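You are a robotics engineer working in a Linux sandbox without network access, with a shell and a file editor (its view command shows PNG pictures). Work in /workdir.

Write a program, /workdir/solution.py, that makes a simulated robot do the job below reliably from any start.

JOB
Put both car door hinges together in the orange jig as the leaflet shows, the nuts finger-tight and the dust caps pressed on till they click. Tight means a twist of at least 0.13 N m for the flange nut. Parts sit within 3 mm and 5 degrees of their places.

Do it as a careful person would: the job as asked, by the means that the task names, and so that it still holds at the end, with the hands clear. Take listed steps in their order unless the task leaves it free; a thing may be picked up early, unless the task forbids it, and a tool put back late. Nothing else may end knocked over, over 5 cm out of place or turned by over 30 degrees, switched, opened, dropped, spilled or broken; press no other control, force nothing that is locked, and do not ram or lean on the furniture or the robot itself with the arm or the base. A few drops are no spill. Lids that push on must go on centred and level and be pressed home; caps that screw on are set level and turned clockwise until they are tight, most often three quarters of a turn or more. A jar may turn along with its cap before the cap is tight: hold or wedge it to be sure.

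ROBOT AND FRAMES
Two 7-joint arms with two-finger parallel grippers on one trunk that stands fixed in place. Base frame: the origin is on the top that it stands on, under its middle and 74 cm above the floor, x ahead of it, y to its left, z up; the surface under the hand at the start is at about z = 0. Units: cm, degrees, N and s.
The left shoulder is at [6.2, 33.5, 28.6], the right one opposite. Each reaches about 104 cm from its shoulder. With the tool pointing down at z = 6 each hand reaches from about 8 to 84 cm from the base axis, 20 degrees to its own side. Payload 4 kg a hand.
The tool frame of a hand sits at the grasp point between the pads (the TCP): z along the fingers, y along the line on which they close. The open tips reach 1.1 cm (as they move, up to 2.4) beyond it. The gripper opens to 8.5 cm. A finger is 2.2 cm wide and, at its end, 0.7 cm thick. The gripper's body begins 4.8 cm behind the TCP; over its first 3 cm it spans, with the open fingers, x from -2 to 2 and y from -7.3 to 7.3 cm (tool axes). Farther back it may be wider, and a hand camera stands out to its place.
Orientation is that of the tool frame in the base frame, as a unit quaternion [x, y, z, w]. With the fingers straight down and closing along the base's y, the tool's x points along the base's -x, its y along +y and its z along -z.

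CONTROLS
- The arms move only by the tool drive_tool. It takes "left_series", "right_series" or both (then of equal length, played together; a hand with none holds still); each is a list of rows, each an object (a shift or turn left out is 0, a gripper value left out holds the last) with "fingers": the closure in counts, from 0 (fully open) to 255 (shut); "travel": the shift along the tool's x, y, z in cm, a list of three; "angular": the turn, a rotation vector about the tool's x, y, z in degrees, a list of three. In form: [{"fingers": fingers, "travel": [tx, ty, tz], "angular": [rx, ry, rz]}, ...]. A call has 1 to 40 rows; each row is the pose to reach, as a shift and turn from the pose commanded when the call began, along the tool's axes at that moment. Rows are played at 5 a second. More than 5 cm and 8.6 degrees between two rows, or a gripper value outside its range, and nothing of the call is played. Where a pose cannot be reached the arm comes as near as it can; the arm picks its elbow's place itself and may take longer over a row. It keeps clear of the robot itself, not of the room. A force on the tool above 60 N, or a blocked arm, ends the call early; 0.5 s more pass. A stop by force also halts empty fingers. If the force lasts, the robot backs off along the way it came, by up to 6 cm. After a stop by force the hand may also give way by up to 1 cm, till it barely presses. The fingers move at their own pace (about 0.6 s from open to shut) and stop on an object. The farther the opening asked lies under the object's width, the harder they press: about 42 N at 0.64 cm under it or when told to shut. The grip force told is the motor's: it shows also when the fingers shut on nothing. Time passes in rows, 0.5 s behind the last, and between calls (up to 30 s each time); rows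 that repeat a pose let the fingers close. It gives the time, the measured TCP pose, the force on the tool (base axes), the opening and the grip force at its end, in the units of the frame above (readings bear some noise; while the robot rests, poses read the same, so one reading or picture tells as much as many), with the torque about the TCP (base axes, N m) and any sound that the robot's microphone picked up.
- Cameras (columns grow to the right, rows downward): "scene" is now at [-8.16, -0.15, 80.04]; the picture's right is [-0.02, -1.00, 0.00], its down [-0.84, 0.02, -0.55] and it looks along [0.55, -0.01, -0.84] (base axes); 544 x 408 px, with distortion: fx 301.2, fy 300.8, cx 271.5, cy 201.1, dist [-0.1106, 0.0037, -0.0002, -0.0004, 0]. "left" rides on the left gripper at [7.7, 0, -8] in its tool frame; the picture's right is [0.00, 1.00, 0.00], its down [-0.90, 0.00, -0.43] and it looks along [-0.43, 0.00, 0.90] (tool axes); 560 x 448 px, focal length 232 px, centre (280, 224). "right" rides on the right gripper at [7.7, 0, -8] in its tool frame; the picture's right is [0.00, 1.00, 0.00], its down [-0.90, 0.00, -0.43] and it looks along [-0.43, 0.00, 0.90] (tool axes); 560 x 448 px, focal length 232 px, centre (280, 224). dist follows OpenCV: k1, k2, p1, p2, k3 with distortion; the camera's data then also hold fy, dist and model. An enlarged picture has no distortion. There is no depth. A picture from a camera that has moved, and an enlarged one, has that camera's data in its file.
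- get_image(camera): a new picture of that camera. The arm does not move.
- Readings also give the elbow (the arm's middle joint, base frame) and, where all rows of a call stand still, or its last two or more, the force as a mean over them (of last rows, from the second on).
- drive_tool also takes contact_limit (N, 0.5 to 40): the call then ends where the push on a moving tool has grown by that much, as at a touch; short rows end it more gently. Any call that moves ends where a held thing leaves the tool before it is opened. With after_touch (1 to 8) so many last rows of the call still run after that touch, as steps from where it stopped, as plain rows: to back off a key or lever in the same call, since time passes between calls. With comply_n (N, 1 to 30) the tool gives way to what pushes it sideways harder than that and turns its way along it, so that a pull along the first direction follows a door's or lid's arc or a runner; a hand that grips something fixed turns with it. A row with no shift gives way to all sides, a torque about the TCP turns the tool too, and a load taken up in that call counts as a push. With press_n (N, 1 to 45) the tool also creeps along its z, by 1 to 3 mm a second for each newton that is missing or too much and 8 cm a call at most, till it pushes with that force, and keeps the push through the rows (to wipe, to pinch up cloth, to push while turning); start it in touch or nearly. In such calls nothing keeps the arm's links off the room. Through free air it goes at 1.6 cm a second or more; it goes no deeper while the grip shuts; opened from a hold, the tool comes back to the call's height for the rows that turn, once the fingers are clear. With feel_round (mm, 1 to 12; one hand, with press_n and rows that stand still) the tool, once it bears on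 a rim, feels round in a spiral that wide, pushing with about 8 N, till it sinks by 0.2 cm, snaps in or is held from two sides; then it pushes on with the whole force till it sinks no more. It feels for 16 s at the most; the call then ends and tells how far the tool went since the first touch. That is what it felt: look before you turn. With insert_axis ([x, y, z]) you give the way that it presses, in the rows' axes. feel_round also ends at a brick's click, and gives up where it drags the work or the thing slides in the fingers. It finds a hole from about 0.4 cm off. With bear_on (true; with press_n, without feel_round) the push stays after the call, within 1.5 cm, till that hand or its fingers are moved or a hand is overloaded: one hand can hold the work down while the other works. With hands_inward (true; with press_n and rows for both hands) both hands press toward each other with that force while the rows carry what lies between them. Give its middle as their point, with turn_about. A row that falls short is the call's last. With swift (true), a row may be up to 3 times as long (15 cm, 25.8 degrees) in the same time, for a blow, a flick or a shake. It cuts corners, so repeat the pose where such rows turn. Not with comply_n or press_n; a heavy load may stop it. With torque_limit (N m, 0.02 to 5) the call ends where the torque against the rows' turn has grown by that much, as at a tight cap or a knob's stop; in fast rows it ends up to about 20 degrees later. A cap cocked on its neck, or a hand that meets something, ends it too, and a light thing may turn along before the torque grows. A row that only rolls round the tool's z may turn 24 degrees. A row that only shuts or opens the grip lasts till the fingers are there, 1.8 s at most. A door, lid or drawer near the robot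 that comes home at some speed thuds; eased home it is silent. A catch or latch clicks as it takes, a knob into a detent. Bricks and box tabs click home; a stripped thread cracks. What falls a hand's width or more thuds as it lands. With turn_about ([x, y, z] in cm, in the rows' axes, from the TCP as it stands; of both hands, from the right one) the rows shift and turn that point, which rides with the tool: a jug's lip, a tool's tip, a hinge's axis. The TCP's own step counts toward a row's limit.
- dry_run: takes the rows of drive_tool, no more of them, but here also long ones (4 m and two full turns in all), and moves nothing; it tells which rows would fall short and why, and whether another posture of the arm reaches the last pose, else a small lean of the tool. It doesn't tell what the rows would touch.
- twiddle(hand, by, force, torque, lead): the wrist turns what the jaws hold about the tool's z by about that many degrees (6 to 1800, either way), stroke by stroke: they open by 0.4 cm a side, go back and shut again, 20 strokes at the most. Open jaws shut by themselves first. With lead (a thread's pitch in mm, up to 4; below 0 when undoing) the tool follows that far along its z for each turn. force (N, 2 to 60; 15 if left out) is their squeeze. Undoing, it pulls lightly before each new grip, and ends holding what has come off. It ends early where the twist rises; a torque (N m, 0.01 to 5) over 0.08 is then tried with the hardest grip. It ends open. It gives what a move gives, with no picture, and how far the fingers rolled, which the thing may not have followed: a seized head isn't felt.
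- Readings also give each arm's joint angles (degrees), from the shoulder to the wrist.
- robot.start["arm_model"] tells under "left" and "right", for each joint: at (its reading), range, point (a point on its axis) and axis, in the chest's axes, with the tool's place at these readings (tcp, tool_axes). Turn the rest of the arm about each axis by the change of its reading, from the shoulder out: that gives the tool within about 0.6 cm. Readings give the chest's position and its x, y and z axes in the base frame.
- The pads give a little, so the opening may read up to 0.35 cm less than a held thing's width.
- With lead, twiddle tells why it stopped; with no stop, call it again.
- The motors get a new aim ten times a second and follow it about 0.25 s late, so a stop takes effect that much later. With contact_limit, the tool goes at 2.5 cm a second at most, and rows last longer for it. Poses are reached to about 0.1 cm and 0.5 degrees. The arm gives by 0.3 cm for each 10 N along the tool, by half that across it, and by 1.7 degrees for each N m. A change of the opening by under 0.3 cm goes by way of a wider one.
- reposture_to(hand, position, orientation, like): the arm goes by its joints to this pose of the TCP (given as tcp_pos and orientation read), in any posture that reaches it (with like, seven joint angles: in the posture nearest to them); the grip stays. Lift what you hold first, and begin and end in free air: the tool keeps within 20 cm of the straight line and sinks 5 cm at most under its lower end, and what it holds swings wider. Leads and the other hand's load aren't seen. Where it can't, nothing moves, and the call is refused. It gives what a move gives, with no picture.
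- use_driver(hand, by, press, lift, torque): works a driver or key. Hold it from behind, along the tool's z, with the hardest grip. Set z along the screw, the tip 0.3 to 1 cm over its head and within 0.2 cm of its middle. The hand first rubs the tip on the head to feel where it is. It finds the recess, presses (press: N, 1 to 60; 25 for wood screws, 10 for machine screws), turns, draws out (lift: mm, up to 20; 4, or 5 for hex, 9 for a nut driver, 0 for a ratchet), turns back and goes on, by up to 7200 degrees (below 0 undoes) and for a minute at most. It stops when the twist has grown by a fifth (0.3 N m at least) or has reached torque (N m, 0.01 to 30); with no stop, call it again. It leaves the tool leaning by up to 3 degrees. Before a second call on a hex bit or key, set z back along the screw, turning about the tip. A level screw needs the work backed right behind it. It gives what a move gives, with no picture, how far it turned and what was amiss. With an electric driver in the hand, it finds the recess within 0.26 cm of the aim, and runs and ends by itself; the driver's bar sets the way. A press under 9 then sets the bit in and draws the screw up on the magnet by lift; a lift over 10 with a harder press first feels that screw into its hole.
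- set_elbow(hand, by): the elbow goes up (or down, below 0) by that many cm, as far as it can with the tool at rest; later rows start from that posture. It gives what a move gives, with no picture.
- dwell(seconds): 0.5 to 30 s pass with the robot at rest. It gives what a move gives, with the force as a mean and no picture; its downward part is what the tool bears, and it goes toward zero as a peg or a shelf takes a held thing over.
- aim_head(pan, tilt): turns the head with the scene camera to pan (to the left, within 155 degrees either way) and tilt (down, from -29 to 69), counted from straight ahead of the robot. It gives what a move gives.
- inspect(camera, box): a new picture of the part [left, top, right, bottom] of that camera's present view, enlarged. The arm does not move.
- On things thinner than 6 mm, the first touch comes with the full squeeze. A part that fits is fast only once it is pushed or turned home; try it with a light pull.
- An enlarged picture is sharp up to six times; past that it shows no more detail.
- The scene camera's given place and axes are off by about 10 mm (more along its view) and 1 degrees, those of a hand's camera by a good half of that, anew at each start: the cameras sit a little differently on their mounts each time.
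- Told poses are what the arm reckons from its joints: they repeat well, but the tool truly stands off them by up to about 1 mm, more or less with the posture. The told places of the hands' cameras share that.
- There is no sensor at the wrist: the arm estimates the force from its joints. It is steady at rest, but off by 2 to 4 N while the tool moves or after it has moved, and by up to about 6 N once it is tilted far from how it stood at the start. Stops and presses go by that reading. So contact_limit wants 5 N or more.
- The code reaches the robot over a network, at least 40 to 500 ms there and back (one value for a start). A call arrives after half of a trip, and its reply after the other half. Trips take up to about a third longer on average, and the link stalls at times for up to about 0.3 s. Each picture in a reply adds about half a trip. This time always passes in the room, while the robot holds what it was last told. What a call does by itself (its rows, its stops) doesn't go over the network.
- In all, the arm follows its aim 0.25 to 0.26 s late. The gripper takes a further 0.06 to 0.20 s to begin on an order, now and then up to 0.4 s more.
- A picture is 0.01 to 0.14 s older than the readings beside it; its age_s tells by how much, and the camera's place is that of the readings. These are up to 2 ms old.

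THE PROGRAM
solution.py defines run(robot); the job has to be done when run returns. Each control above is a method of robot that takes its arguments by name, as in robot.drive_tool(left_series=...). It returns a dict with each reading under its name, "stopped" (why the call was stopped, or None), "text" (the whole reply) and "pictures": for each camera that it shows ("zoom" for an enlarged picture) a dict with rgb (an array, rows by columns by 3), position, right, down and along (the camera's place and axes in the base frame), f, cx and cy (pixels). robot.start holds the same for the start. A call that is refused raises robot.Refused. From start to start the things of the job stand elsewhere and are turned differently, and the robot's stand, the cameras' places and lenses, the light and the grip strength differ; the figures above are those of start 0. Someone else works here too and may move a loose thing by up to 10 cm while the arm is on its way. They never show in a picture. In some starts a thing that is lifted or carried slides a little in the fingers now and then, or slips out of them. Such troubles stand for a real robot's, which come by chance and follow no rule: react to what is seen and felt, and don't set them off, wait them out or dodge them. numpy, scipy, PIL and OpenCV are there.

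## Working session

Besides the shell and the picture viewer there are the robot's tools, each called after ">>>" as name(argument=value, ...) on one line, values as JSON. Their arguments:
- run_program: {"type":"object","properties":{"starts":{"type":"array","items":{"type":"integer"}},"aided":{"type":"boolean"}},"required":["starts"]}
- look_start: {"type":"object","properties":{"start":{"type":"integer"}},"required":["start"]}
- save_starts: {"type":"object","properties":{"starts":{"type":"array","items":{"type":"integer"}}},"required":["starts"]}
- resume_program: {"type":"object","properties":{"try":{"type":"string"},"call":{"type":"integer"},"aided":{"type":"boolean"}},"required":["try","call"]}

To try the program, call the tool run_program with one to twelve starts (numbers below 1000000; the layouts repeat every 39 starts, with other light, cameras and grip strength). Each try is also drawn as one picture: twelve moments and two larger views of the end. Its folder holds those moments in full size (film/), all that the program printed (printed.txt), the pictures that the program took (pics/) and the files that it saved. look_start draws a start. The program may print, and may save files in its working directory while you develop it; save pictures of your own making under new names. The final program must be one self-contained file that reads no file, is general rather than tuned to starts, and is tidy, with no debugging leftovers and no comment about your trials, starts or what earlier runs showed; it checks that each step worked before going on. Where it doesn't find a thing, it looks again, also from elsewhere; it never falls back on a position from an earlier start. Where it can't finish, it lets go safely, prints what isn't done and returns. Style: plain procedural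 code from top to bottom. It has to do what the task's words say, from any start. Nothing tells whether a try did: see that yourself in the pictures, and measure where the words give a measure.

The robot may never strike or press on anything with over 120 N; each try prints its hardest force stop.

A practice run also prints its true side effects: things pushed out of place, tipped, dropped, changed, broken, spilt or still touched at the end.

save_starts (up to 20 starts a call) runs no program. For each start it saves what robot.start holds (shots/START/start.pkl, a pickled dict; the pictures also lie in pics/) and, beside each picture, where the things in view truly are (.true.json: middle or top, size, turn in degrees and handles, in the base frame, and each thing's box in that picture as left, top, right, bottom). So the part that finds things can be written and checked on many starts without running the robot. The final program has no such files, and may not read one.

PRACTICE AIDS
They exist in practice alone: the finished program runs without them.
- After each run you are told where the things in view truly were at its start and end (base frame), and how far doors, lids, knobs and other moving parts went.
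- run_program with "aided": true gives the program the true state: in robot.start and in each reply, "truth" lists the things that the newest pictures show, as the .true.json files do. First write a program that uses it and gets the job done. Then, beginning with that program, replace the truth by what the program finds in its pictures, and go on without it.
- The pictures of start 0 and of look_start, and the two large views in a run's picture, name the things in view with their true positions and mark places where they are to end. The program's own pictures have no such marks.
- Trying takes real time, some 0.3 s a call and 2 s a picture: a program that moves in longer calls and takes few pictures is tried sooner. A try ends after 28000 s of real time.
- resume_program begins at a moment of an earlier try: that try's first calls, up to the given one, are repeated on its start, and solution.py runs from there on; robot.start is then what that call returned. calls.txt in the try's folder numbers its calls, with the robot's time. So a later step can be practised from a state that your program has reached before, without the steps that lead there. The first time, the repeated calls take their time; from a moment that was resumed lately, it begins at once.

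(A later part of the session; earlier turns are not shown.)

>>> run_program(starts=[78,84,99,114], aided=true)

```text
start 78: the program ran to its end; ended at 1080 s after 487 calls; force stops 0; side effects: none; picture: runs/019_start78/film.png
truly, at the start (base frame, cm): body leaf middle [48.5, -21.6, 2.2], turned -96.0 degrees; blue dotted door leaf middle [33.8, 4.0, 2.0], turned -73.0 degrees; flanged bush middle [29.0, -21.1, 2.0], turned -144.0 degrees; flanged bush middle [33.3, -18.0, 2.0], turned -144.0 degrees; body leaf middle [89.5, -17.9, 2.2], turned -69.0 degrees; yellow dotted door leaf middle [73.2, -14.3, 2.0], turned 143.0 degrees; flanged bush middle [77.3, -0.4, 2.0], turned 160.0 degrees; flanged bush middle [82.4, -2.2, 2.0], turned 160.0 degrees; flange nut middle [30.7, -4.4, 0.5], turned 50.0 degrees; dust cap middle [12.2, 11.1, 0.8], turned -127.0 degrees; flange nut middle [71.1, 3.2, 0.5], turned -123.0 degrees; dust cap middle [51.5, 2.5, 0.8], turned 71.0 degrees; peg board middle [29.6, -17.4, 1.1], turned 36.0 degrees; leaflet middle [64.6, 21.0, 13.3], turned 2.0 degrees
truly, at the end (base frame, cm): body leaf middle [50.0, -5.6, 4.4], turned -1.0 degrees; blue dotted door leaf middle [48.5, -7.8, 5.6], turned 0.0 degrees; flanged bush middle [50.0, -6.2, 3.7], turned -120.0 degrees; flanged bush middle [50.0, -6.2, 4.9], turned -147.0 degrees; body leaf middle [60.0, -5.6, 4.4], turned 0.0 degrees; yellow dotted door leaf middle [61.5, -7.8, 5.6], turned 0.0 degrees; flanged bush middle [60.0, -6.3, 3.7], turned 145.0 degrees; flanged bush middle [60.0, -6.2, 4.9], turned -146.0 degrees; flange nut middle [50.0, -6.2, 5.9], turned -4.0 degrees; dust cap middle [12.2, 11.1, 0.8], turned -127.0 degrees; flange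 nut middle [48.6, -13.6, 0.5], turned -145.0 degrees; dust cap middle [51.5, 2.5, 0.8], turned 71.0 degrees
143 Trying anew: the fingers met something above the body.
266 Trying anew: stopped in row 12 (right hand): the held thing left the tool; the commanded pose is now the measured one.
414 Trying anew: stopped in row 10 (right hand): the held thing left the tool; the commanded pose is now the measured one.
508 Trying anew: the nut is not where it was.
964 Trying anew: the nut is not where it was.
974 Trying anew: the nut is not where it was.
984 Trying anew: the nut is not where it was.
993 Trying anew: the nut is not where it was.
1003 Trying anew: the nut is not where it was.
1013 Trying anew: the nut is not where it was.
1022 Trying anew: the nut is not where it was.
1032 Trying anew: the nut is not where it was.
1041 Trying anew: the nut is not where it was.
1051 Trying anew: the nut is not where it was.
1061 Trying anew: the nut is not where it was.
1070 Trying anew: the nut is not where it was.
1074 Stopped: the nut could not be fitted. Not done: right flange nut, left dust cap, right dust cap
end 1079.6 real 1560

start 84: the program ran to its end; ended at 2192 s after 945 calls; force stops 0; side effects: none; picture: runs/019_start84/film.png
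truly, at the start (base frame, cm): body leaf middle [41.4, -44.1, 2.2], turned -174.0 degrees; flanged bush middle [21.4, -41.4, 2.0], turned -105.0 degrees; body leaf middle [33.6, -15.0, 2.2], turned -54.0 degrees; yellow dotted door leaf middle [14.7, -24.0, 2.0], turned -170.0 degrees; flanged bush middle [30.4, 22.1, 2.0], turned -106.0 degrees; flanged bush middle [31.9, 27.3, 2.0], turned -106.0 degrees; flange nut middle [16.5, -31.4, 0.5], turned 92.0 degrees; dust cap middle [43.3, -17.1, 0.8], turned -111.0 degrees; flange nut middle [8.8, -8.5, 0.5], turned 55.0 degrees; dust cap middle [0.0, 16.6, 0.8], turned 37.0 degrees; peg board middle [18.1, -43.3, 1.1], turned 75.0 degrees
truly, at the end (base frame, cm): body leaf middle [20.5, -5.0, 4.4], turned 91.0 degrees; blue dotted door leaf middle [22.7, -16.4, 5.6], turned 90.0 degrees; flanged bush middle [21.2, -15.0, 4.9], turned -165.0 degrees; body leaf middle [20.6, -15.0, 4.4], turned 90.0 degrees; yellow dotted door leaf middle [22.8, -3.5, 5.6], turned 91.0 degrees; flange nut middle [21.2, -5.0, 5.9], turned 28.0 degrees; dust cap middle [21.2, -15.0, 6.5], turned -134.0 degrees; dust cap middle [38.5, -10.3, 0.8], turned -56.0 degrees
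205 Trying anew: the right arm cannot carry the yellow in this grasp.
297 Trying anew: the fingers closed to 0.0 cm on the bush.
444 Trying anew: the left arm has no clear way.
790 Trying anew: the left arm has no clear way.
793 Trying anew: the left arm has no clear way.
796 Trying anew: the left arm has no clear way.
1065 Trying anew: the nut is not where it was.
1083 Trying anew: the nut is not where it was.
1095 Trying anew: the nut is not where it was.
1459 Trying anew: the cap does not go in.
1527 Trying anew: the cap does not go in.
1597 Trying anew: the cap does not go in.
1664 Trying anew: the cap does not go in.
1732 Trying anew: the cap does not go in.
1810 Trying anew: the cap does not go in.
1888 Trying anew: the cap does not go in.
1965 Trying anew: the cap does not go in.
2032 Trying anew: the cap does not go in.
2099 Trying anew: the cap does not go in.
2176 Trying anew: the cap does not go in.
2186 Stopped: the cap could not be fitted. Not done: left dust cap, right dust cap
end 2192.0 real 3876

start 99: the program ran to its end; ended at 520 s after 246 calls; force stops 0; side effects: none; picture: runs/019_start99/film.png
truly, at the start (base frame, cm): body leaf middle [44.3, 40.3, 2.2], turned -165.0 degrees; blue dotted door leaf middle [36.3, 12.1, 2.0], turned -139.0 degrees; flanged bush middle [17.6, 39.6, 2.0], turned 110.0 degrees; flanged bush middle [19.4, 34.5, 2.0], turned 110.0 degrees; body leaf middle [35.8, -42.4, 2.2], turned 69.0 degrees; yellow dotted door leaf middle [34.5, -14.2, 2.0], turned -134.0 degrees; flanged bush middle [30.4, -28.3, 2.0], turned 110.0 degrees; flanged bush middle [32.3, -33.4, 2.0], turned 110.0 degrees; flange nut middle [25.4, 38.3, 1.3], turned 5.0 degrees; dust cap middle [20.2, 18.4,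 0.8], turned -129.0 degrees; flange nut middle [37.3, -3.0, 0.5], turned 117.0 degrees; dust cap middle [12.5, -6.7, 0.8], turned -133.0 degrees; leaflet middle [55.6, 7.6, 13.3], turned -88.0 degrees; peg board middle [33.9, -29.9, 1.1], turned -70.0 degrees; peg board middle [21.0, 38.0, 1.1], turned -70.0 degrees
truly, at the end (base frame, cm): body leaf middle [29.4, 9.9, 4.4], turned -90.0 degrees; blue dotted door leaf middle [36.3, 12.1, 2.0], turned -139.0 degrees; flanged bush middle [17.2, 39.0, 2.0], turned 98.0 degrees; flanged bush middle [19.3, 33.9, 2.0], turned 112.0 degrees; body leaf middle [29.5, 0.0, 4.4], turned -90.0 degrees; yellow dotted door leaf middle [34.5, -14.2, 2.0], turned -134.0 degrees; flanged bush middle [30.4, -28.3, 2.0], turned 110.0 degrees; flanged bush middle [32.3, -33.4, 2.0], turned 110.0 degrees; flange nut middle [25.2, 37.9, 1.3], turned 7.0 degrees; dust cap middle [20.2, 18.4, 0.8], turned -129.0 degrees; flange nut middle [37.3, -3.0, 0.5], turned 117.0 degrees; dust cap middle [12.5, -6.7, 0.8], turned -133.0 degrees
320 Trying anew: the right arm has no clear way.
323 Trying anew: the right arm has no clear way.
344 Trying anew: stopped in row 2 (left hand): the held thing left the tool; the commanded pose is now the measured one.
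371 Trying anew: stopped in row 3 (left hand): the held thing left the tool; the commanded pose is now the measured one.
398 Trying anew: the fingers closed to 0.0 cm on the bush.
420 Trying anew: the fingers closed to 0.0 cm on the bush.
440 Trying anew: the fingers closed to 0.0 cm on the bush.
452 Trying anew: the right arm has no clear way.
457 Trying anew: the right arm has no clear way.
462 Trying anew: the right arm has no clear way.
488 Trying anew: the fingers closed to 0.0 cm on the bush.
512 Trying anew: the fingers closed to 0.0 cm on the bush.
514 Stopped: the bush could not be fitted. Not done: left lower bush, right lower bush, left door leaf, right door leaf, left upper bush, right upper bush, left flange nut, right flange nut, left dust cap, right dust cap
end 520.3 real 618

start 114: the program ran to its end; ended at 1132 s after 432 calls; force stops 0; side effects: none; picture: runs/019_start114/film.png
truly, at the start (base frame, cm): body leaf middle [38.0, 12.1, 2.2], turned 178.0 degrees; blue dotted door leaf middle [12.3, 4.2, 2.0], turned 76.0 degrees; flanged bush middle [23.9, 41.5, 2.0], turned 52.0 degrees; flanged bush middle [20.6, 37.3, 2.0], turned 52.0 degrees; body leaf middle [11.8, -16.9, 2.2], turned 24.0 degrees; yellow dotted door leaf middle [9.7, 14.2, 2.0], turned -16.0 degrees; flanged bush middle [23.8, -12.8, 2.0], turned 71.0 degrees; flanged bush middle [22.0, -17.9, 2.0], turned 71.0 degrees; flange nut middle [21.0, 19.5, 0.5], turned -147.0 degrees; dust cap middle [33.2, 0.9, 0.8], turned 102.0 degrees; flange nut middle [41.7, -24.2, 0.5], turned -1.0 degrees; dust cap middle [30.4, -30.2, 0.8], turned -100.0 degrees; leaflet middle [56.5, 1.9, 13.3], turned -98.0 degrees; peg board middle [25.5, -16.2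, 1.1], turned -109.0 degrees; peg board middle [24.4, 37.8, 1.1], turned -128.0 degrees
truly, at the end (base frame, cm): body leaf middle [24.4, 10.0, 4.4], turned -90.0 degrees; blue dotted door leaf middle [22.2, 11.5, 5.6], turned -90.0 degrees; flanged bush middle [23.8, 0.0, 3.7], turned -63.0 degrees; flanged bush middle [23.8, 10.0, 4.9], turned 75.0 degrees; body leaf middle [24.4, 0.0, 4.4], turned -90.0 degrees; yellow dotted door leaf middle [22.2, -1.5, 5.6], turned -90.0 degrees; flanged bush middle [23.8, 0.0, 4.9], turned 75.0 degrees; flange nut middle [23.8, 0.0, 5.9], turned 163.0 degrees; dust cap middle [23.8, 10.0, 6.5], turned 117.0 degrees; dust cap middle [23.8, 0.0, 6.5], turned -159.0 degrees
262 Trying anew: the fingers closed to 0.0 cm on the bush.
281 Trying anew: the fingers closed to 0.0 cm on the bush.
350 Trying anew: the fingers closed to 0.0 cm on the blue.
1126 Both hinges are together.
end 1131.9 real 1647
```

```bash
cd /workdir && cat src/e_arm.py
```

```text
# ---------------------------------------------------------------- what the arms can reach, and how clear they stay

HANDS = dict(left=1, right=-1)
UPPER_ARM, FOREARM, WRIST = 42.1, 31.45, 30.95
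DOWN = turn(x=180)
CAMERA = np.array([7.7, 0, -8])
BERTH = dict(leaflet=1.2, post=0.6, base=1.0, wall=7.0)


def shoulder(hand):
    return np.array([6.0, 33.0 * HANDS[hand], 28.6])


def posture(hand, poses):
    """The seven joint angles that reach each tool pose with the elbow up, all counted the same way round."""
    out = poses[:, :3, 3] - WRIST * poses[:, :3, 2] - shoulder(hand)
    azimuth = np.arctan2(out[:, 1], out[:, 0])
    bend = np.arccos(np.clip((norm(out) ** 2 - UPPER_ARM ** 2 - FOREARM ** 2) / (2 * UPPER_ARM * FOREARM), -1, 1))
    pitch = np.arctan2(norm(out[:, :2]), out[:, 2]) - np.arctan2(FOREARM * np.sin(bend), UPPER_ARM + FOREARM * np.cos(bend))
    rest = Rotation.from_euler('ZY', np.c_[azimuth, pitch + bend]).inv().as_matrix() @ (poses[:, :3, :3] * [-1, -1, 1])
    return np.degrees(np.c_[azimuth, pitch, 0 * bend, bend, np.arctan2(rest[:, 1, 2], rest[:, 0, 2]),
                            np.arccos(np.clip(rest[:, 2, 2], -1, 1)), np.arctan2(rest[:, 2, 1], -rest[:, 2, 0])])


def strain(hand, poses):
    """How near the joints come to their ends at each pose: 0 when at ease, infinite when out of reach."""
    angles = posture(hand, poses)
    spare = np.minimum(angles - [-125, -45, -1, 18, -120, 12, -162], [125, 110, 1, 141, 120, 111, 162] - angles)
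    return np.where(spare.min(1) < 0, np.inf, (np.maximum(0, 1 - spare / [50, 20, 0.1, 12, 60, 15, 60]) ** 2).sum(1))


def columns(things):
    """Each solid of the things together with the space beneath it, as its bounds and its planes."""
    found = []
    for thing in things:
        if thing.get('built') is not thing['pose']:
            berth, thing['built'], thing['columns'] = BERTH.get(thing['kind'], 0), thing['pose'], []
            for corners in FORMS[thing['kind']]['corners']:
                corners = carry(thing['pose'], corners)
                corners = np.r_[corners, corners * [1, 1, 0] - [0, 0, 50]]
                planes = np.unique(ConvexHull(corners).equations.round(4), axis=0) - [0, 0, 0, berth]
                thing['columns'].append((corners.min(0) - berth, corners.max(0) + berth, planes))
        found += thing['columns']
    return found


@lru_cache(None)
def hand_balls(gap):
    """The gripper and the wrist as balls (x, y, z, radius) in the tool frame."""
    housing, body, *fingers = gripper(gap)
    tips = shape(fingers[0:2] + fingers[3:5], 0.35)['points']
    rest = shape([housing, body, fingers[2], fingers[5]], 1.2)['points']
    return np.r_[np.c_[tips, np.zeros(len(tips))], np.c_[rest, np.full(len(rest), 0.2)], [(0, 0, z, 4.8) for z in range(-17, -34, -4)]]


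def load(cell):
    """The working hand with what it holds, as balls."""
    if cell['held'] is None:
        return hand_balls(8.5)
    points = carry(cell['held']['hold'], FORMS[cell['held']['part']['kind']]['points'][::5])
    return np.r_[hand_balls(cell['held']['gap']), np.c_[points, np.zeros(len(points))]]


def room(hand, poses, balls, things, most=1.0):
    """For each tool pose, how far the balls and the forearm stay from the things and the table (at most this much)."""
    azimuth, pitch = np.radians(posture(hand, poses)[:, :2]).T
    elbow = shoulder(hand) + UPPER_ARM * np.c_[np.sin(pitch) * np.cos(azimuth), np.sin(pitch) * np.sin(azimuth), np.cos(pitch)]
    wrist = poses[:, :3, 3] - WRIST * poses[:, :3, 2]
    points = np.concatenate([balls[:, :3] @ poses[:, :3, :3].transpose(0, 2, 1) + poses[:, None, :3, 3],
                             np.linspace(wrist, elbow, 7, axis=1)], axis=1).reshape(-1, 3)
    radii = np.tile(np.r_[balls[:, 3], np.full(7, 6.0)], len(poses))
    gaps = np.minimum(points[:, 2] - radii, most)
    lows, highs = points.T - radii - most, points.T + radii + most
    span = lows.min(1), highs.max(1)
    for low, high, planes in columns(things):
        if (low < span[1]).all() and (high > span[0]).all():
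            near = np.flatnonzero((lows[2] < high[2]) & (lows[0] < high[0]) & (highs[0] > low[0]) & (lows[1] < high[1]) & (highs[1] > low[1]))
            gaps[near] = np.minimum(gaps[near], (points[near] @ planes[:, :3].T + planes[:, 3]).max(1) - radii[near])
    return gaps.reshape(len(poses), -1).min(1)


def polar(hand, pose):
    """A tool pose as the arm sees it: the wrist's azimuth and distance, the TCP's height, the tool's tilt (two) and roll."""
    out = pose[:3, 3] - WRIST * pose[:3, 2] - shoulder(hand)
    azimuth = np.degrees(np.arctan2(out[1], out[0]))
    seen = turn(z=-azimuth) @ pose
    tilt = np.array([seen[1, 2], -seen[0, 2]]) * (180 - lean(seen)) / (norm(seen[:2, 2]) + 1e-9)
    return np.array([azimuth, norm(out[:2]), pose[2, 3], *tilt, heading(DOWN @ turn(*-tilt) @ seen)])


def from_polar(hand, six):
    pose = shift(*shoulder(hand)) @ turn(z=six[0]) @ shift(six[1]) @ turn(*six[3:5]) @ DOWN @ turn(z=six[5]) @ shift(z=WRIST)
    pose[2, 3] = six[2]
    return pose


def effort(hand, start, goal):
    """About how many seconds the way between two tool poses takes."""
    change = polar(hand, goal) - polar(hand, start)
    return max(norm(goal[:3, 3] - start[:3, 3]) / 20, norm([change[0] - change[5], *change[3:5]]) / 40)


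def route(hand, start, goal, balls, things):
    """The lowest clear way from one tool pose up, across and down to another, or None."""
    ends = np.array([polar(hand, start), polar(hand, goal)])
    count = int(5.5 * effort(hand, start, goal)) + 2
    for height in (0, 9, 11, 13, 16, 20, 25, 31, 37):
        ends[:, 2] = np.maximum(ends[:, 2], height)
        across = np.array([from_polar(hand, six) for six in np.linspace(*ends, count)])
        between = np.array([from_polar(hand, six) for six in np.linspace(*ends, 2 * count)])
        if room(hand, between, balls, things, 1.3).min() > 1.2:
            return [*across, goal]
    return None


# ---------------------------------------------------------------- moving

def command(cell, control, **arguments):
    """Calls a control of the robot, keeps its readings and listens for a click."""
    cell['told'] = getattr(cell['robot'], control)(**arguments)
    cell['clicked'] |= 'heard: snap' in cell['told']['text']
    return cell['told']


def reading(cell, hand, name):
    return cell['told'][f'{hand}_{name}']


def tool(cell, hand):
    pose = shift(*reading(cell, hand, 'tcp_pos'))
    pose[:3, :3] = Rotation.from_quat(reading(cell, hand, 'orientation')).as_matrix()
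    return pose


def counts(gap):
    return int(round(np.interp(gap, [0, 0.76, 1.12, 1.8, 3.2, 4.52, 5.84, 7.24, 8.5], [255, 230, 220, 200, 160, 120, 80, 40, 0])))


def row(base, pose):
    change = inv(base) @ pose
    return dict(travel=change[:3, 3].round(4).tolist(), angular=rotvec(change).round(3).tolist())


def steps_along(start, poses, step, swing):
    """Poses from start through the given ones, no more than step cm and swing degrees apart."""
    steps = []
    for pose in poses:
        move, spin = pose[:3, 3] - start[:3, 3], rotvec(inv(start) @ pose)
        count = int(np.ceil(max(norm(move) / step, norm(spin) / swing) - 0.02))
        steps += [shift(*move * k / count) @ start @ turn(*spin * k / count) for k in range(1, count + 1)]
        start = pose
    return steps


def glide(cell, hand, poses, step=4.7, swing=8.2, gap=None, rest=2, **options):
    """Moves the tool through the poses and tells why it stopped early, or None.

    Rows count from the place last commanded, round which the readings scatter; that place is kept as the hand's aim."""
    base = tool(cell, hand)
    if norm(cell['aim'][hand] - base[:3, 3]) < 0.17:
        base[:3, 3] = 0.6 * cell['aim'][hand] + 0.4 * base[:3, 3]
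    steps = steps_along(base, poses, step, swing) + [poses[-1]] * rest
    fingers = {} if gap is None else dict(fingers=counts(gap))
    while steps:
        rows = [row(base, pose) | fingers for pose in steps[:40]]
        rows = rows[:next((k for k, one in enumerate(rows) if norm(one['angular']) > 170), 40)]
        if command(cell, 'drive_tool', **{hand + '_series': rows}, **options)['stopped']:
            cell['aim'][hand] = tool(cell, hand)[:3, 3]
            return cell['told']['stopped']
        base, steps = steps[len(rows) - 1], steps[len(rows):]
        cell['aim'][hand] = base[:3, 3]
    return None


def move(cell, hand, poses, **options):
    """Like glide, but the tool has to get there."""
    stop = glide(cell, hand, poses, **options)
    miss = inv(poses[-1]) @ tool(cell, hand)
    if stop or norm(miss[:3, 3]) > 1.0 or norm(rotvec(miss)) > 3:
        raise RuntimeError(stop or f'the {hand} arm fell short')


def grip(cell, hand, gap):
    command(cell, 'drive_tool', **{hand + '_series': [dict(fingers=counts(gap))]})
    return reading(cell, hand, 'finger_gap')


def in_reach(cell, hand, poses):
    """Asks the robot whether the arm, from its present posture, follows these poses."""
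    rows, last = [], np.zeros(3)
    for k in np.unique(np.linspace(0, len(poses) - 1, 38).round().astype(int)):
        rows.append(row(tool(cell, hand), poses[k]))
        spin = np.array(rows[-1]['angular'])
        last = min(spin, spin * (1 - 360 / (norm(spin) + 1e-9)), key=lambda way: norm(way - last))
        rows[-1]['angular'] = last.tolist()
    try:
        return 'fall short' not in cell['robot'].dry_run(**{hand + '_series': rows})['text']
    except cell['robot'].Refused:
        return False


def parked(hand):
    return from_polar(hand, [-7 * HANDS[hand], 30, 62, 0, -45, 0])


def park(cell, hand):
    """Puts an arm high up on its own side, with the elbow up and the joints mid-range."""
    like = posture(hand, parked(hand)[None])[0] * np.where(np.arange(7) % 2, 1, HANDS[hand]) * [-1, 1, 1, 1, 1, 1, 1]
    way = route(hand, tool(cell, hand), parked(hand), load(cell), cell['things']) if 'jig' in cell else None
    if way and in_reach(cell, hand, way):
        glide(cell, hand, way, rest=0)
    elif tool(cell, hand)[2, 3] < 42:
        glide(cell, hand, [shift(z=42 - tool(cell, hand)[2, 3]) @ tool(cell, hand)], rest=0)
    if np.abs(reading(cell, hand, 'joint angles') - like).max() > 30 and tool(cell, hand)[2, 3] > 33:
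        try:
            command(cell, 'reposture_to', hand=hand, position=parked(hand)[:3, 3].tolist(), like=like.tolist(),
                    orientation=Rotation.from_matrix(parked(hand)[:3, :3]).as_quat().tolist())
        except cell['robot'].Refused:
            glide(cell, hand, [parked(hand)], rest=0)
    if cell['working'] == hand:
        cell['working'] = None


def take_turn(cell, hand):
    """One arm works at a time; the other is parked."""
    if cell['working'] not in (hand, None):
        park(cell, cell['working'])
    cell['working'] = hand


def travel(cell, hand, goal, **options):
    """Takes a hand by a clear way to a tool pose; where there is none from its present posture, by way of its parking place."""
    take_turn(cell, hand)
    for last in (False, True):
        way = route(hand, tool(cell, hand), goal, load(cell), cell['things'])
        if way and in_reach(cell, hand, way):
            return move(cell, hand, way, rest=3, **options)
        if last:
            raise RuntimeError(f'the {hand} arm has no clear way')
        park(cell, hand)
        cell['working'] = hand


def rise(cell, hand, height, **options):
    return glide(cell, hand, [shift(z=height) @ tool(cell, hand)], **options)


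def lower(cell, hand, pose, limit=8):
    """Goes down to a tool pose, slowly at the end, unless it touches something; tells how far above the pose it ends."""
    near = [shift(z=1.2) @ pose] if tool(cell, hand)[2, 3] > pose[2, 3] + 1.5 else []
    steps = steps_along(tool(cell, hand), near, 0.5, 3)
    glide(cell, hand, steps + steps_along((steps or [tool(cell, hand)])[-1], [pose], 0.2, 3), contact_limit=limit)
    return tool(cell, hand)[2, 3] - pose[2, 3]


# ---------------------------------------------------------------- looking

def link(start, end, radius):
    """A stout rod between two points."""
    side = np.linalg.svd([np.subtract(end, start)])[2][1:]
    return solid([point + np.array(offset) @ side for point in (start, end) for offset in circle(radius, sides=8)])


def robot_covers(cell):
    """The robot's own parts as they stand, for telling what they hide in a picture."""
    covers = [(FORMS[thing['kind']], thing['pose'], 0.8) for thing in cell['things'] if thing['kind'] in ('post', 'base')]
    for hand in HANDS:
        pose, elbow = tool(cell, hand), np.array(reading(cell, hand, 'elbow'), float)
        wrist, palm = carry(pose, [(0, 0, -WRIST), (0, 0, -15)])
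        covers += [(shape(gripper(reading(cell, hand, 'finger_gap'))[1:], 9), pose, 0.12),
                   (shape([link(shoulder(hand), elbow, 6.5), link(elbow, wrist, 6), link(wrist, palm, 5)], 99), np.eye(4), 0)]
    return covers


def snap(cell, hand, point, span):
    """A view from the hand's camera, enlarged to about span cm round the point."""
    camera = tool(cell, hand) @ cell['mount'][hand] @ cell['trim'][hand]
    local = carry(inv(camera), point)
    half = np.array([1, 0.8]) * np.clip(116 * span / local[2], 50, 280)
    middle = np.clip([280, 224] + 232 * local[:2] / local[2], half, [560, 448] - half)
    corners = np.r_[np.ceil(middle - half), np.floor(middle + half)].astype(int).tolist()
    view = view_of(cell['robot'].inspect(camera=hand, box=corners)['pictures']['zoom'])
    return view | dict(hand=hand, told=view['pose'], pose=view['pose'] @ cell['trim'][hand], covers=robot_covers(cell))


def aim_at(cell, point, distance, hands, like=None, shun=()):
    """Brings the camera of one of the hands to that distance over the point; tells which hand, or None.

    like is a tool pose that the hand should be near; shun are camera places that have been tried already."""
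    sight = carry(turn(y=-12), (0, 0, 1))
    tilts = [np.eye(4)] + [turn(*carry(turn(z=way), (tilt, 0, 0))) for tilt in (15, 30, 45) for way in range(0, 360, 45)]
    first = 0 if like is None else heading(like)
    poses = np.array([tilt @ turn(z=first + roll) @ DOWN for tilt in tilts for roll in range(0, 360, 30)])
    eyes = point - distance * poses[:, :3, :3] @ sight
    poses[:, :3, 3] = eyes - poses[:, :3, :3] @ CAMERA
    slant = np.degrees(np.arccos((eyes[:, 2] - point[2]) / distance))
    options = []
    for hand in hands:
        costs = 3 * strain(hand, poses) + (slant / 16) ** 2 + 8 * (1 + poses[:, 2, 2]) + 2 * (hand != cell['working'])
        for eye in shun:
            costs += 12 * np.maximum(0, 1 - norm(eyes - eye) / (0.55 * distance))
        options += [(costs[k] + 0.5 * effort(hand, tool(cell, hand) if like is None else like, poses[k]), hand, k)
                    for k in np.flatnonzero(np.isfinite(costs))]
    tall = [thing for thing in cell['things'] if thing['kind'] in BERTH]
    tries = 0
    for _, hand, k in sorted(options):
        if any(hidden(FORMS[thing['kind']], carry(inv(thing['pose']), [point]), carry(inv(thing['pose']), eyes[k]), 1.0)[0] for thing in tall) \
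                or room(hand, poses[k:k + 1], hand_balls(8.5), cell['things'], 2)[0] < 1.5:
            continue
        take_turn(cell, hand)
        way = route(hand, tool(cell, hand), poses[k], hand_balls(8.5), cell['things'])
        if way and in_reach(cell, hand, way):
            move(cell, hand, way, gap=8.5, rest=3)
            return hand
        tries += 1
        if tries == 3:
            park(cell, hand)
        if tries == 8:
            break
    return None
```

```bash
cd /workdir && cat src/h_plan.py && grep -n "INSTALL\|>>\|plan \|held \|pin \|fitted\|lower ->" runs/019_start78/log.txt | sed 's/J \[[^]]*\]//' | cut -c1-150 | head -150
```

```text
# ---------------------------------------------------------------- choosing grasps

HOVER = 8.0
SPINS = np.arange(0, 360, 15)
# The middle of the two faces, the directions to close along (None: any), the width, how far the tips go beyond, a penalty.
PINCHES = dict(
    body=[((x, 2.47, 2.9), (90, 270), 0.58, 0.75, abs(x) / 4) for x in (0, -1.9, 1.9)] +
         [((0, 2.47, 2.9), (0, 180), 6.32, 0.75, 3), ((0, 2.47, 1.5), (0, 180), 6.32, 0.3, 5), ((0, 0, 2.7), None, 1.18, 0.75, 6)],
    bush=[((0, 0, 0.75), None, 1.58, 0.3, 0), ((0, 0, 0.18), None, 2.38, 0.35, 1)],
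    nut=[((0, 0, 0.72), range(30, 360, 60), 1.7, 0.2, 0), ((0, 0, 0.5), None, 2.04, 0.3, 3)],
    cap=[((0, 0, 0.8), None, 2.49, 0.3, 0)],
    **{kind: [((4.07 * s, y, 3.2), (0, 180), 0.6, 0.9, abs(y + 1.4) / 2) for y in (-1.4, -3.3)] +
             [((4.07 * s, -1.89, z), (90, 270), 5.32, 0.75, 8 - 1.5 * z) for z in (3.2, 1.6)] +
             [((0, 0, 0.9), (90 - 19 * s, 270 - 19 * s), 2.89, 0.5, 8)] for kind, s in (('blue', -1), ('yellow', 1))})


def grasps(part, tilts):
    """Ways to pinch a part with the tool tilted about the closing line: the tool's poses, the widths and the costs."""
    pose, found = part['pose'], []
    level = np.degrees(np.arctan2(pose[2, 0], -pose[2, 1])) if 1 < lean(pose) < 179 else 0
    for centre, angles, width, depth, penalty in PINCHES[part['kind']]:
        variants = [(tilt, aside, back) for tilt in tilts for aside in (0, 0.7 * np.sign(tilt))[:1 + (tilt != 0)]
                    for back in np.arange(0, depth + (0.21 if tilt else 0.01), 0.15)]
        local = np.array([turn(y=tilt) @ shift(-aside, 0, depth - back - fingertip(width)) for tilt, aside, back in variants])
        costs = np.array([penalty + abs(aside) + 6 * back for _, aside, back in variants])
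        for angle in level + SPINS if angles is None else angles:
            across = pose[:3, :3] @ turn(z=angle)[:3, 0]
            if abs(across[2]) < 0.2:
                frame = shift(*carry(pose, centre))
                down = across * across[2] - (0, 0, 1)
                frame[:3, :3] = np.c_[np.cross(across, down / norm(down)), across, down / norm(down)]
                found.append((frame @ local, np.full(len(local), width), costs))
    return [np.concatenate(column) for column in zip(*found)] if found else (np.zeros((0, 4, 4)), np.zeros(0), np.zeros(0))


def slant_cost(cosines):
    slants = np.degrees(np.arccos(np.clip(cosines, -1, 1)))
    return np.where(slants > 61, np.inf, (slants / 25) ** 2)


def reach_cost(hand, poses, start):
    """What it costs to work at these tool poses and above them, coming from start."""
    return 2 * np.maximum(strain(hand, poses), strain(hand, shift(z=HOVER) @ poses)) \
        + np.abs(posture(hand, poses) - posture(hand, start[None])).max(1) / 90


def squeeze_cost(hand, poses, width, gap, things):
    """What it costs that the hand, open or shut, comes close to things at these poses; infinite where it touches them."""
    costs = np.full(len(poses), np.inf)
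    clear = room(hand, poses, np.r_[hand_balls(gap), hand_balls(round(width + 0.12, 2))], things, 0.1) > 0.03
    if clear.any():
        costs[clear] = 25 * (0.4 - room(hand, shift(z=0.5) @ poses[clear], hand_balls(gap), things, 0.4))
    return costs


def best_place(cell, job, goals, things, limit=np.inf):
    """The cost and the tool pose of the best way to hold the pinched part at one of the goals (poses, costs)."""
    places = goals[0] @ inv(job['hold'])
    able = np.flatnonzero((np.abs(places[:, 2, 1]) < 0.2) & (places[:, 2, 2] < -0.48))
    if len(able):
        costs = goals[1][able] + reach_cost(job['hand'], places[able], job['grasp'])
        first = [k for k in np.argsort(costs)[:30] if costs[k] < limit]
        if first:
            costs = costs[first] + squeeze_cost(job['hand'], places[able[first]], job['width'], job['gap'], things)
            return costs.min(), places[able[first[costs.argmin()]]]
    return np.inf, None


def plan(cell, part, goals, tilts=(0,), hands=None, ghosts=()):
    """The cheapest way to pinch a part and to hold it at one of the goals (poses, costs), or None."""
    poses, widths, costs = grasps(part, tilts)
    if not len(poses) or not len(goals[0]):
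        return None
    ups = np.unique(goals[0][:, 2, :3].round(3), axis=0) @ part['pose'][:3, :3].T
    costs = costs + slant_cost(-poses[:, 2, 2]) + slant_cost((-poses[:, :3, 2] @ ups.T).max(1))
    options = []
    for hand in hands or cell['hands']:
        totals = costs + reach_cost(hand, poses, tool(cell, hand)) + 1.5 * (hand != cell['working'])
        for other, pose in cell['failed']:
            totals += 6 * (other == hand) * (norm(poses[:, :3, 3] - pose[:3, 3]) < 1.5) * ((poses[:, :3, :3] * pose[:3, :3]).sum((1, 2)) > 2.7)
        options += [(totals[k], hand, k) for k in np.flatnonzero(np.isfinite(totals))]
    things, best = [*cell['things'], *ghosts], dict(cost=np.inf)
    for cost, hand, k in sorted(options)[:2500]:
        if cost + goals[1].min() >= best['cost'] - 1:
            break
        job = dict(hand=hand, part=part, grasp=poses[k], width=widths[k], hold=inv(poses[k]) @ part['pose'])
        if carry(job['hold'], FORMS[part['kind']]['hull'])[:, 2].min() < -4.2:
            continue
        squeeze, job['gap'] = min((squeeze_cost(hand, poses[k:k + 1], widths[k], gap, things)[0], gap)
                                  for gap in np.round(widths[k] + np.array([0.9, 0.55]), 2))
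        if cost + squeeze < best['cost']:
            more, job['place'] = best_place(cell, job, goals, without(things, part), best['cost'] - cost - squeeze)
            best = min(best, job | dict(cost=cost + squeeze + more), key=lambda job: job['cost'])
    return best if 'hand' in best else None


def free_spots(cell, hand):
    """A few open places on the table, near the jig, where this hand works with ease, each with its cost."""
    grid = np.stack(np.meshgrid(np.arange(-42.0, 43, 2), np.arange(-26.0, 27, 2), 0), -1).reshape(-1, 3)
    spots = carry(cell['jig']['pose'], grid[(grid[:, :2] > cell['table'][0] + 10).all(1)])
    clear = np.full(len(spots), 11.0)
    for _, _, planes in columns(cell['things']):
        clear = np.minimum(clear, (spots @ planes[:, :3].T + planes[:, 3]).max(1))
    for spot in cell['unexplained']:
        clear = np.minimum(clear, norm(spots - spot) - 2)
    strains = {other: strain(other, np.array([shift(*spot + (0, 0, 5)) @ turn(z=np.degrees(np.arctan2(*(spot - shoulder(other))[1::-1]))) @ DOWN
                                              for spot in spots])) for other in cell['hands']}
    costs = np.where(clear > 5, 0.8 * (11 - clear), np.inf) + 0.08 * norm(spots - cell['jig']['pose'][:3, 3]) \
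        + 2 * strains[hand] + np.minimum(np.max(list(strains.values()), axis=0), 3)
    chosen = []
    while len(chosen) < 3 and np.isfinite(costs.min()):
        chosen.append((spots[costs.argmin()], costs.min()))
        costs[norm(spots - chosen[-1][0]) < 8] = np.inf
    return chosen


def resting_places(cell, hand, kind, stance, up):
    """Goals (poses, costs) for setting a part down in the open in one of the turns of a stance.

    Unless its axis up then points upward, it is headed so that a hand can come at it from that side."""
    centred = [way @ shift(*-middle(kind, np.eye(4))) for way in stance]
    resting = [shift(z=-carry(way, FORMS[kind]['hull'])[:, 2].min()) @ way for way in centred]
    axis, goals = stance[0][:3, :3] @ up, []
    halfway = turn(z=np.degrees(np.arctan2(axis[1], axis[0]))) @ turn(y=min(45, np.degrees(np.arccos(np.clip(axis[2], -1, 1))) / 2))
    for spot, cost in free_spots(cell, hand):
        for yaw in range(0, 360, 30):
            frame = shift(*spot) @ turn(z=yaw)
            nexts = np.array([frame @ halfway @ shift(z=3) @ turn(z=half) @ DOWN for half in (0, 180)])
            later = min(20, *(2 * strain(other, nexts).min() for other in cell['hands'])) if axis[2] < 0.9 else 0
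            goals += [(shift(z=drop) @ frame @ way, cost + later + 5 * drop) for drop in (0, 0.3, 0.6) for way in resting]
    return np.array([pose for pose, _ in goals]).reshape(-1, 4, 4), np.array([cost for _, cost in goals])


def plan_hop(cell, part, up):
    """A plan to set the part down in the open with its axis up nearer to upright, or at least no farther from it; or None."""
    kind, now = part['kind'], part['pose'][2, :3]
    if kind in ROUND:
        stances = [[turn(x=0 if up[2] > 0 else 180)], [turn(x=90) @ turn(z=spin) for spin in SPINS], [turn(x=180 if up[2] > 0 else 0)]]
    else:
        stances = [[attitude] for attitude in sorted(attitudes(kind), key=lean)]
    for stance in stances:
        if stance[0][2, :3] @ up > now @ up - 0.3 and max(way[2, :3] @ now for way in stance) > -0.45:
            jobs = [plan(cell, part, resting_places(cell, hand, kind, stance, up), range(-60, 61, 10), [hand]) for hand in cell['hands']]
            if any(jobs):
                return min(filter(None, jobs), key=lambda job: job['cost'])
    return None


# ---------------------------------------------------------------- where the parts belong

PIN = 4.955, 3.363
PITCH = 1.5
# For each step of the leaflet: its name, the kinds for the left and the right hinge, and the part's place over the pin's axis.
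STEPS = (('body leaf', ('body', 'body'), shift(z=2.216)),
         ('lower bush', ('bush', 'bush'), shift(z=3.27)),
         ('door leaf', ('blue', 'yellow'), shift(z=3.62)),
         ('upper bush', ('bush', 'bush'), shift(z=5.44) @ turn(x=180)),
         ('flange nut', ('nut', 'nut'), shift(z=5.44)),
         ('dust cap', ('cap', 'cap'), shift(z=5.7)))


def fitted(cell, side):
    return [thing for thing in cell['things'] if thing.get('side') == side]


def seat(cell, side, place):
    """The pose of a part that has this place on the left (-1) or the right (1) hinge."""
    pin = cell['jig']['pose'] @ shift(side * PIN[0], PIN[1])
    if fitted(cell, side):
        pin[:2, 3] = fitted(cell, side)[0]['pose'][:2, 3]
    return pin @ place


def plan_fit(cell, part, goal):
    """A plan to take a part that stands the right way up straight to its goal with the tool pointing down, or None.

    An upper bush is let go just above its seat, since the fingers that hold its flange meet the door leaf first."""
    if part['pose'][2, 2] * goal[2, 2] < 0.995:
        return None
    poses = np.array([shift(z=0.25 * (goal[2, 2] < 0)) @ goal @ turn(z=spin) for spin in (SPINS if part['kind'] in ROUND else [0])])
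    job = plan(cell, part, (poses, np.zeros(len(poses))))
    return job and job | dict(direct=True)
65: 163 134.1 INSTALL body -1 call 69
66: 163 134.1   plan body [47.88, -21.62, 0.0] h-96 l0 right cost 3.2 w0.58 g1.48 tilt 0/0 True
70: 168 138.3   plan body [47.9, -21.7, -0.0] h-96 l0 right cost 2.9 w0.58 g1.48 tilt 0/0 True
73: 172 143.2   lower -> 1.35 [0.11, 0.01]
74: 172 143.2 >> Trying anew: the fingers met something above the body.
76: 175 145.0   plan body [47.9, -21.7, -0.0] h-96 l0 right cost 2.9 w0.58 g1.48 tilt 0/0 True
82: 181 146.9   plan body [49.37, -27.36, -0.0] h-85 l0 right cost 2.7 w0.58 g1.48 tilt 0/0 True
86: 185 151.3   plan body [49.39, -27.39, -0.0] h-84 l0 right cost 2.6 w0.58 g1.48 tilt 0/0 True
90: 188 153.6   plan body [49.38, -27.42, -0.0] h-85 l0 right cost 2.6 w0.58 g1.48 tilt 0/0 True
93: 192 159.4   lower -> 0.02 [0.02, -0.04]
98: 205 166.0   held  [-0.18, -0.0, 0.07] [-0.0, -0.1, 0.0] trim -0.03
102: 213 171.0   lower -> 0.13 [-0.0, 0.05]
107: 218 175.1   fitted body [0.08, 0.07, 0.0] lean 0.2 s 0.77
108: 218 175.1 INSTALL body 1 call 102
109: 218 175.1   plan body [88.68, -18.3, -0.0] h-69 l0 right cost 8.8 w6.32 g7.22 tilt 30/30 False
113: 223 179.4   plan body [88.98, -18.15, 0.0] h-69 l0 right cost 8.6 w6.32 g7.22 tilt 30/30 False
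116: 228 185.8   lower -> -0.01 [0.01, 0.04]
121: 241 195.6   lower -> -0.01 [-0.02, 0.02]
124: 244 197.9   plan body [62.64, -24.29, 0.0] h-30 l0 right cost 3.7 w0.58 g1.48 tilt 0/0 True
128: 250 202.2   plan body [62.71, -24.33, -0.0] h-30 l0 right cost 2.1 w0.58 g1.48 tilt 0/0 True
131: 255 208.1   lower -> 0.03 [0.01, 0.04]
136: 266 213.5   held  [-0.03, 0.0, 0.07] [0.0, -0.0, -0.1] trim 0.0
140: 274 218.7   lower -> 0.14 [0.11, 0.04]
145: 279 223.1   fitted body [0.09, 0.05, 0.01] lean 0.2 s 0.78
146: 279 223.1 INSTALL bush -1 call 134
147: 279 223.1   plan bush [29.02, -21.34, 1.55] h35 l0 right cost 5.4 w1.58 g2.48 tilt 0/0 True
151: 284 227.4   plan bush [28.9, -21.2, 1.55] h36 l0 right cost 4.7 w1.58 g2.48 tilt 0/0 True
154: 290 233.9   lower -> 0.04 [-0.01, -0.01]
159: 296 239.3   held  [0.11, -0.0, 0.07] [0.0, 0.1, 0.0] trim 0.09
160: 296 239.3   pin [0.02, 0.08] 0.3
164: 303 245.3   lower -> 0.12 [0.04, 0.01]
169: 307 249.3   pin [0.02, 0.07] -0.1
170: 307 249.3   fitted bush [0.03, -0.04, -0.01] lean 0.1 s 0.81
171: 307 249.3 INSTALL bush 1 call 153
172: 308 249.3   plan bush [77.1, -0.58, 1.55] h-20 l0 right cost 5.5 w1.58 g2.48 tilt 20/20 False
176: 312 253.2   plan bush [77.32, -0.54, 1.55] h-20 l0 right cost 5.1 w1.58 g2.48 tilt 20/20 False
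179: 318 259.9   lower -> 0.02 [0.05, -0.05]
182: 326 265.5 drive r 12  [54.77, -24.6, 7.96] F [0.0, 3.0, -2.0] g 0.0  STOP stopped in row 12 (right hand): the held thing left the tool 
183: 326 265.5 >> Trying anew: stopped in row 12 (right hand): the held thing left the tool; the commanded pose is now the measured one.
189: 335 271.4   plan bush [53.72, -19.29, -0.0] h0 l0 right cost 0.9 w1.58 g2.48 tilt 0/0 True
193: 339 275.8   plan bush [53.7, -19.21, -0.0] h0 l0 right cost 0.4 w1.58 g2.48 tilt 0/0 True
196: 343 282.2   lower -> -0.04 [0.01, 0.0]
201: 352 286.8   held  [-0.03, -0.0, 0.07] [0.0, -0.0, 0.0] trim -0.01
202: 352 286.8   pin [0.06, 0.08] -0.3
206: 362 292.9   lower -> 0.0 [-0.03, 0.0]
211: 368 297.4   pin [0.06, 0.11] 0.0
212: 368 297.4   fitted bush [-0.03, -0.02, -0.01] lean 0.1 s 0.79
213: 368 297.4 INSTALL blue -1 call 187
214: 368 297.4   plan blue [35.75, 2.93, -0.0] h-73 l0 right cost 2.0 w0.6 g1.5 tilt 0/0 True
218: 373 301.4   plan blue [35.78, 2.99, -0.0] h-73 l0 right cost 1.2 w0.6 g1.5 tilt 0/0 True
221: 376 307.5   lower -> 0.08 [0.01, -0.06]
226: 389 313.7   held  [0.1, -0.0, 0.08] [0.1, -0.1, 0.0] trim 0.03
227: 389 313.7   pin [0.01, 0.07] -0.3
231: 397 319.7   lower -> 0.13 [-0.01, 0.04]
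236: 404 324.6   pin [0.04, 0.06] -0.1
237: 404 324.6   fitted blue [0.0, -0.06, -0.0] lean 0.4 s 0.70
238: 404 324.6 INSTALL yellow 1 call 206
239: 404 324.6   plan yellow [73.4, -16.56, -0.0] h143 l0 right cost 2.3 w0.6 g1.5 tilt 0/0 True
243: 408 328.1   plan yellow [73.51, -16.49, -0.0] h143 l0 right cost 1.8 w0.6 g1.5 tilt 0/0 True
246: 414 334.1   lower -> -0.02 [0.05, -0.03]
251: 427 341.9   held  [-0.01, -0.0, 0.45] [-0.0, -0.3, -0.4] trim -0.13
252: 428 341.9   pin [0.1, -0.03] -0.1
256: 436 347.8   lower -> 0.01 [-0.03, 0.02]
261: 441 351.8   pin [0.12, -0.09] -0.2
262: 441 351.8   fitted yellow [0.01, -0.06, 0.01] lean 0.1 s 0.78
263: 441 351.8 INSTALL bush -1 call 225
264: 441 351.8   plan bush [33.4, -18.19, 2.58] h35 l180 right cost 3.0 w2.38 g3.28 tilt 0/0 True
268: 445 355.7   plan bush [33.34, -18.1, 2.58] h35 l180 right cost 2.3 w2.38 g3.28 tilt 0/0 True
271: 450 361.9   lower -> 0.01 [0.04, 0.0]
276: 460 367.3   held  [0.05, 0.0, 0.07] [-0.0, 0.0, -0.0] trim 0.05
277: 461 367.3   pin [0.05, -0.1] -0.3
281: 470 372.8   lower -> 0.52 [0.03, 0.01]
286: 476 376.9   pin [0.03, -0.06] -0.0
287: 476 376.9   fitted bush [0.0, -0.01, 0.01] lean 0.0 s 0.84
288: 476 376.9 INSTALL bush 1 call 244
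289: 477 376.9   plan bush [82.41, -2.32, 2.58] h-20 l180 right cost 6.5 w2.38 g3.28 tilt 20/20 False
293: 483 382.1   plan bush [82.42, -2.29, 2.58] h-20 l180 right cost 5.4 w2.38 g3.28 tilt 20/20 False
296: 489 388.6   lower -> 0.03 [-0.02, -0.0]
301: 504 398.0   lower -> 0.07 [0.0, 0.04]
304: 507 400.4   plan bush [62.97, -23.71, 1.03] h-0 l180 right cost 1.5 w2.38 g3.28 tilt 0/0 True
308: 512 403.3   plan bush [62.93, -23.76, 1.03] h0 l180 right cost 1.3 w2.38 g3.28 tilt 0/0 True
311: 517 409.1   lower -> 0.01 [-0.01, 0.02]
314: 525 414.2 drive r 10  [60.1, -6.42, 11.79] F [-0.0, 1.0, 0.0] g 0.0  STOP stopped in row 10 (right hand): the held thing left the tool 
315: 525 414.2 >> Trying anew: stopped in row 10 (right hand): the held thing left the tool; the commanded pose is now the measured one.
320: 531 418.4   pin [0.01, 0.05] -0.2
321: 531 418.4   fitted bush None
325: 539 421.8   plan bush [59.11, -21.12, -0.0] h0 l0 right cost 14.7 w1.58 g2.13 tilt 30/60 False
329: 549 428.6   plan bush [59.07, -21.12, 0.0] h0 l0 right cost 14.2 w1.58 g2.13 tilt 30/60 False
332: 557 437.3   lower -> -0.02 [0.13, 0.05]
337: 572 449.2   lower -> 0.05 [-0.02, 0.07]
340: 574 451.4   plan bush [46.72, -25.28, 1.2] h30 l90 right cost 13.8 w2.38 g3.28 tilt 40/50 False
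344: 581 458.3   plan bush [46.95, -25.84, 1.23] h27 l113 right cost 7.4 w2.38 g3.28 tilt 40/27 False
347: 586 465.0   lower -> -0.01 [0.05, -0.03]
352: 595 474.5   lower -> 0.09 [-0.02, 0.01]
355: 597 477.1   plan bush [58.97, -23.72, 1.03] h0 l180 right cost 1.6 w2.38 g3.28 tilt 0/0 True
359: 601 479.6   plan bush [58.79, -23.6, 1.03] h-0 l180 right cost 1.3 w2.38 g3.28 tilt 0/0 True
362: 605 485.8   lower -> 0.01 [-0.04, -0.04]
367: 613 490.8   held  [0.1, -0.0, 0.07] [0.0, -0.3, -0.0] trim 0.05
368: 613 490.8   pin [0.03, 0.11] 0.3
372: 622 496.6   lower -> 0.19 [0.04, 0.01]
377: 630 500.7   pin [0.07, 0.07] 0.0
378: 630 500.7   fitted bush [0.03, 0.02, 0.0] lean 0.1 s 0.86
379: 630 500.7 INSTALL nut -1 call 320
380: 630 500.7   plan nut [51.24, 2.14, -0.0] h-2 l0 right cost 0.4 w1.7 g2.6 tilt 0/0 True
386: 636 503.6   plan nut [51.57, 2.22, -0.0] h16 l0 right cost 0.3 w1.7 g2.6 tilt 0/0 True
392: 642 508.2 >> Trying anew: the nut is not where it was.
394: 644 511.6   plan nut [30.69, -4.64, 0.0] h16 l0 right cost 0.9 w1.7 g2.6 tilt 0/0 True
398: 649 514.5   plan nut [30.66, -4.5, -0.0] h21 l0 right cost 0.6 w1.7 g2.6 tilt 0/0 True
401: 654 521.9   lower -> 0.02 [0.0, -0.02]
406: 662 527.3   held  [0.03, -0.0, 0.07] [0.0, -0.0, -0.0] trim 0.02
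407: 662 527.3   pin [0.03, 0.1] 0.4
411: 668 532.2   lower -> 0.18 [-0.02, -0.02]
417: 953 704.6   plan nut [71.1, 3.11, -0.0] h28 l0 right cost 2.8 w1.7 g2.6 tilt 10/10 False
421: 958 708.0   plan nut [71.13, 3.08, -0.0] h27 l0 right cost 2.2 w1.7 g2.6 tilt 10/10 False
424: 965 714.2   lower -> -0.03 [0.02, 0.03]
429: 981 724.4   lower -> 0.04 [-0.01, 0.03]
432: 984 726.6   plan nut [54.97, -23.72, 0.0] h-30 l0 right cost 0.4 w1.7 g2.6 tilt 0/0 True
436: 987 728.5   plan nut [54.89, -23.77, -0.0] h30 l0 right cost 0.4 w1.7 g2.6 tilt 0/0 True
439: 993 734.5   lower -> -0.01 [0.03, 0.03]
444:1003 739.5   held  [0.01, 0.0, 0.07] [-0.0, -0.0, 0.1] trim -0.1
445:1004 739.5   pin [0.03, 0.08] -0.3
449:1012 744.3   lower -> 0.19 [0.02, 0.03]
457:1338 934.8   pin [-0.02, 0.06] -0.1
458:1338 934.8   fitted nut [0.0, 0.0, 0.0] lean 0.2 s 0.70
461:1344 940.8   lower -> -0.07 [0.03, -0.01]
468:1379 959.8   pin [0.03, 0.08] -0.6
469:1379 959.8   fitted nut [0.0, 0.0, 0.0] lean 0.1 s 0.68
470:1379 959.8 INSTALL nut 1 call 392
471:1379 959.8   plan nut [12.25, 10.76, -0.0] h42 l0 right cost 1.2 w1.7 g2.6 tilt 0/0 True
477:1388 964.3 >> Trying anew: the nut is not where it was.
482:1396 970.3   plan nut [12.1, 10.67, -0.0] h29 l0 right cost 1.1 w1.7 g2.6 tilt 0/0 True
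488:1403 973.9 >> Trying anew: the nut is not where it was.
493:1412 979.9   plan nut [12.1, 10.69, 0.0] h14 l0 right cost 1.1 w1.7 g2.6 tilt 0/0 True
499:1419 983.7 >> Trying anew: the nut is not where it was.
504:1426 989.6   plan nut [12.07, 10.69, 0.0] h-1 l0 right cost 1.1 w1.7 g2.6 tilt 0/0 True
510:1435 993.4 >> Trying anew: the nut is not where it was.
515:1442 999.3   plan nut [12.03, 10.74, 0.0] h16 l0 right cost 1.1 w1.7 g2.6 tilt 0/0 True
521:1450 1003.0 >> Trying anew: the nut is not where it was.
526:1456 1008.9   plan nut [12.07, 10.7, 0.0] h31 l0 right cost 1.1 w1.7 g2.6 tilt 0/0 True
532:1462 1012.6 >> Trying anew: the nut is not where it was.
537:1470 1018.6   plan nut [12.11, 10.71, 0.0] h28 l0 right cost 1.1 w1.7 g2.6 tilt 0/0 True
543:1477 1022.5 >> Trying anew: the nut is not where it was.
548:1484 1028.5   plan nut [12.09, 10.7, 0.0] h-1 l0 right cost 1.1 w1.7 g2.6 tilt 0/0 True
554:1491 1032.1 >> Trying anew: the nut is not where it was.
559:1499 1037.8   plan nut [12.08, 10.68, -0.0] h12 l0 right cost 1.1 w1.7 g2.6 tilt 0/0 True
565:1506 1041.4 >> Trying anew: the nut is not where it was.
570:1512 1047.2   plan nut [12.08, 10.68, 0.0] h30 l0 right cost 1.1 w1.7 g2.6 tilt 0/0 True
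576:1520 1051.0 >> Trying anew: the nut is not where it was.
581:1527 1057.0   plan nut [12.12, 10.68, -0.0] h12 l0 right cost 1.1 w1.7 g2.6 tilt 0/0 True
587:1534 1060.6 >> Trying anew: the nut is not where it was.
```

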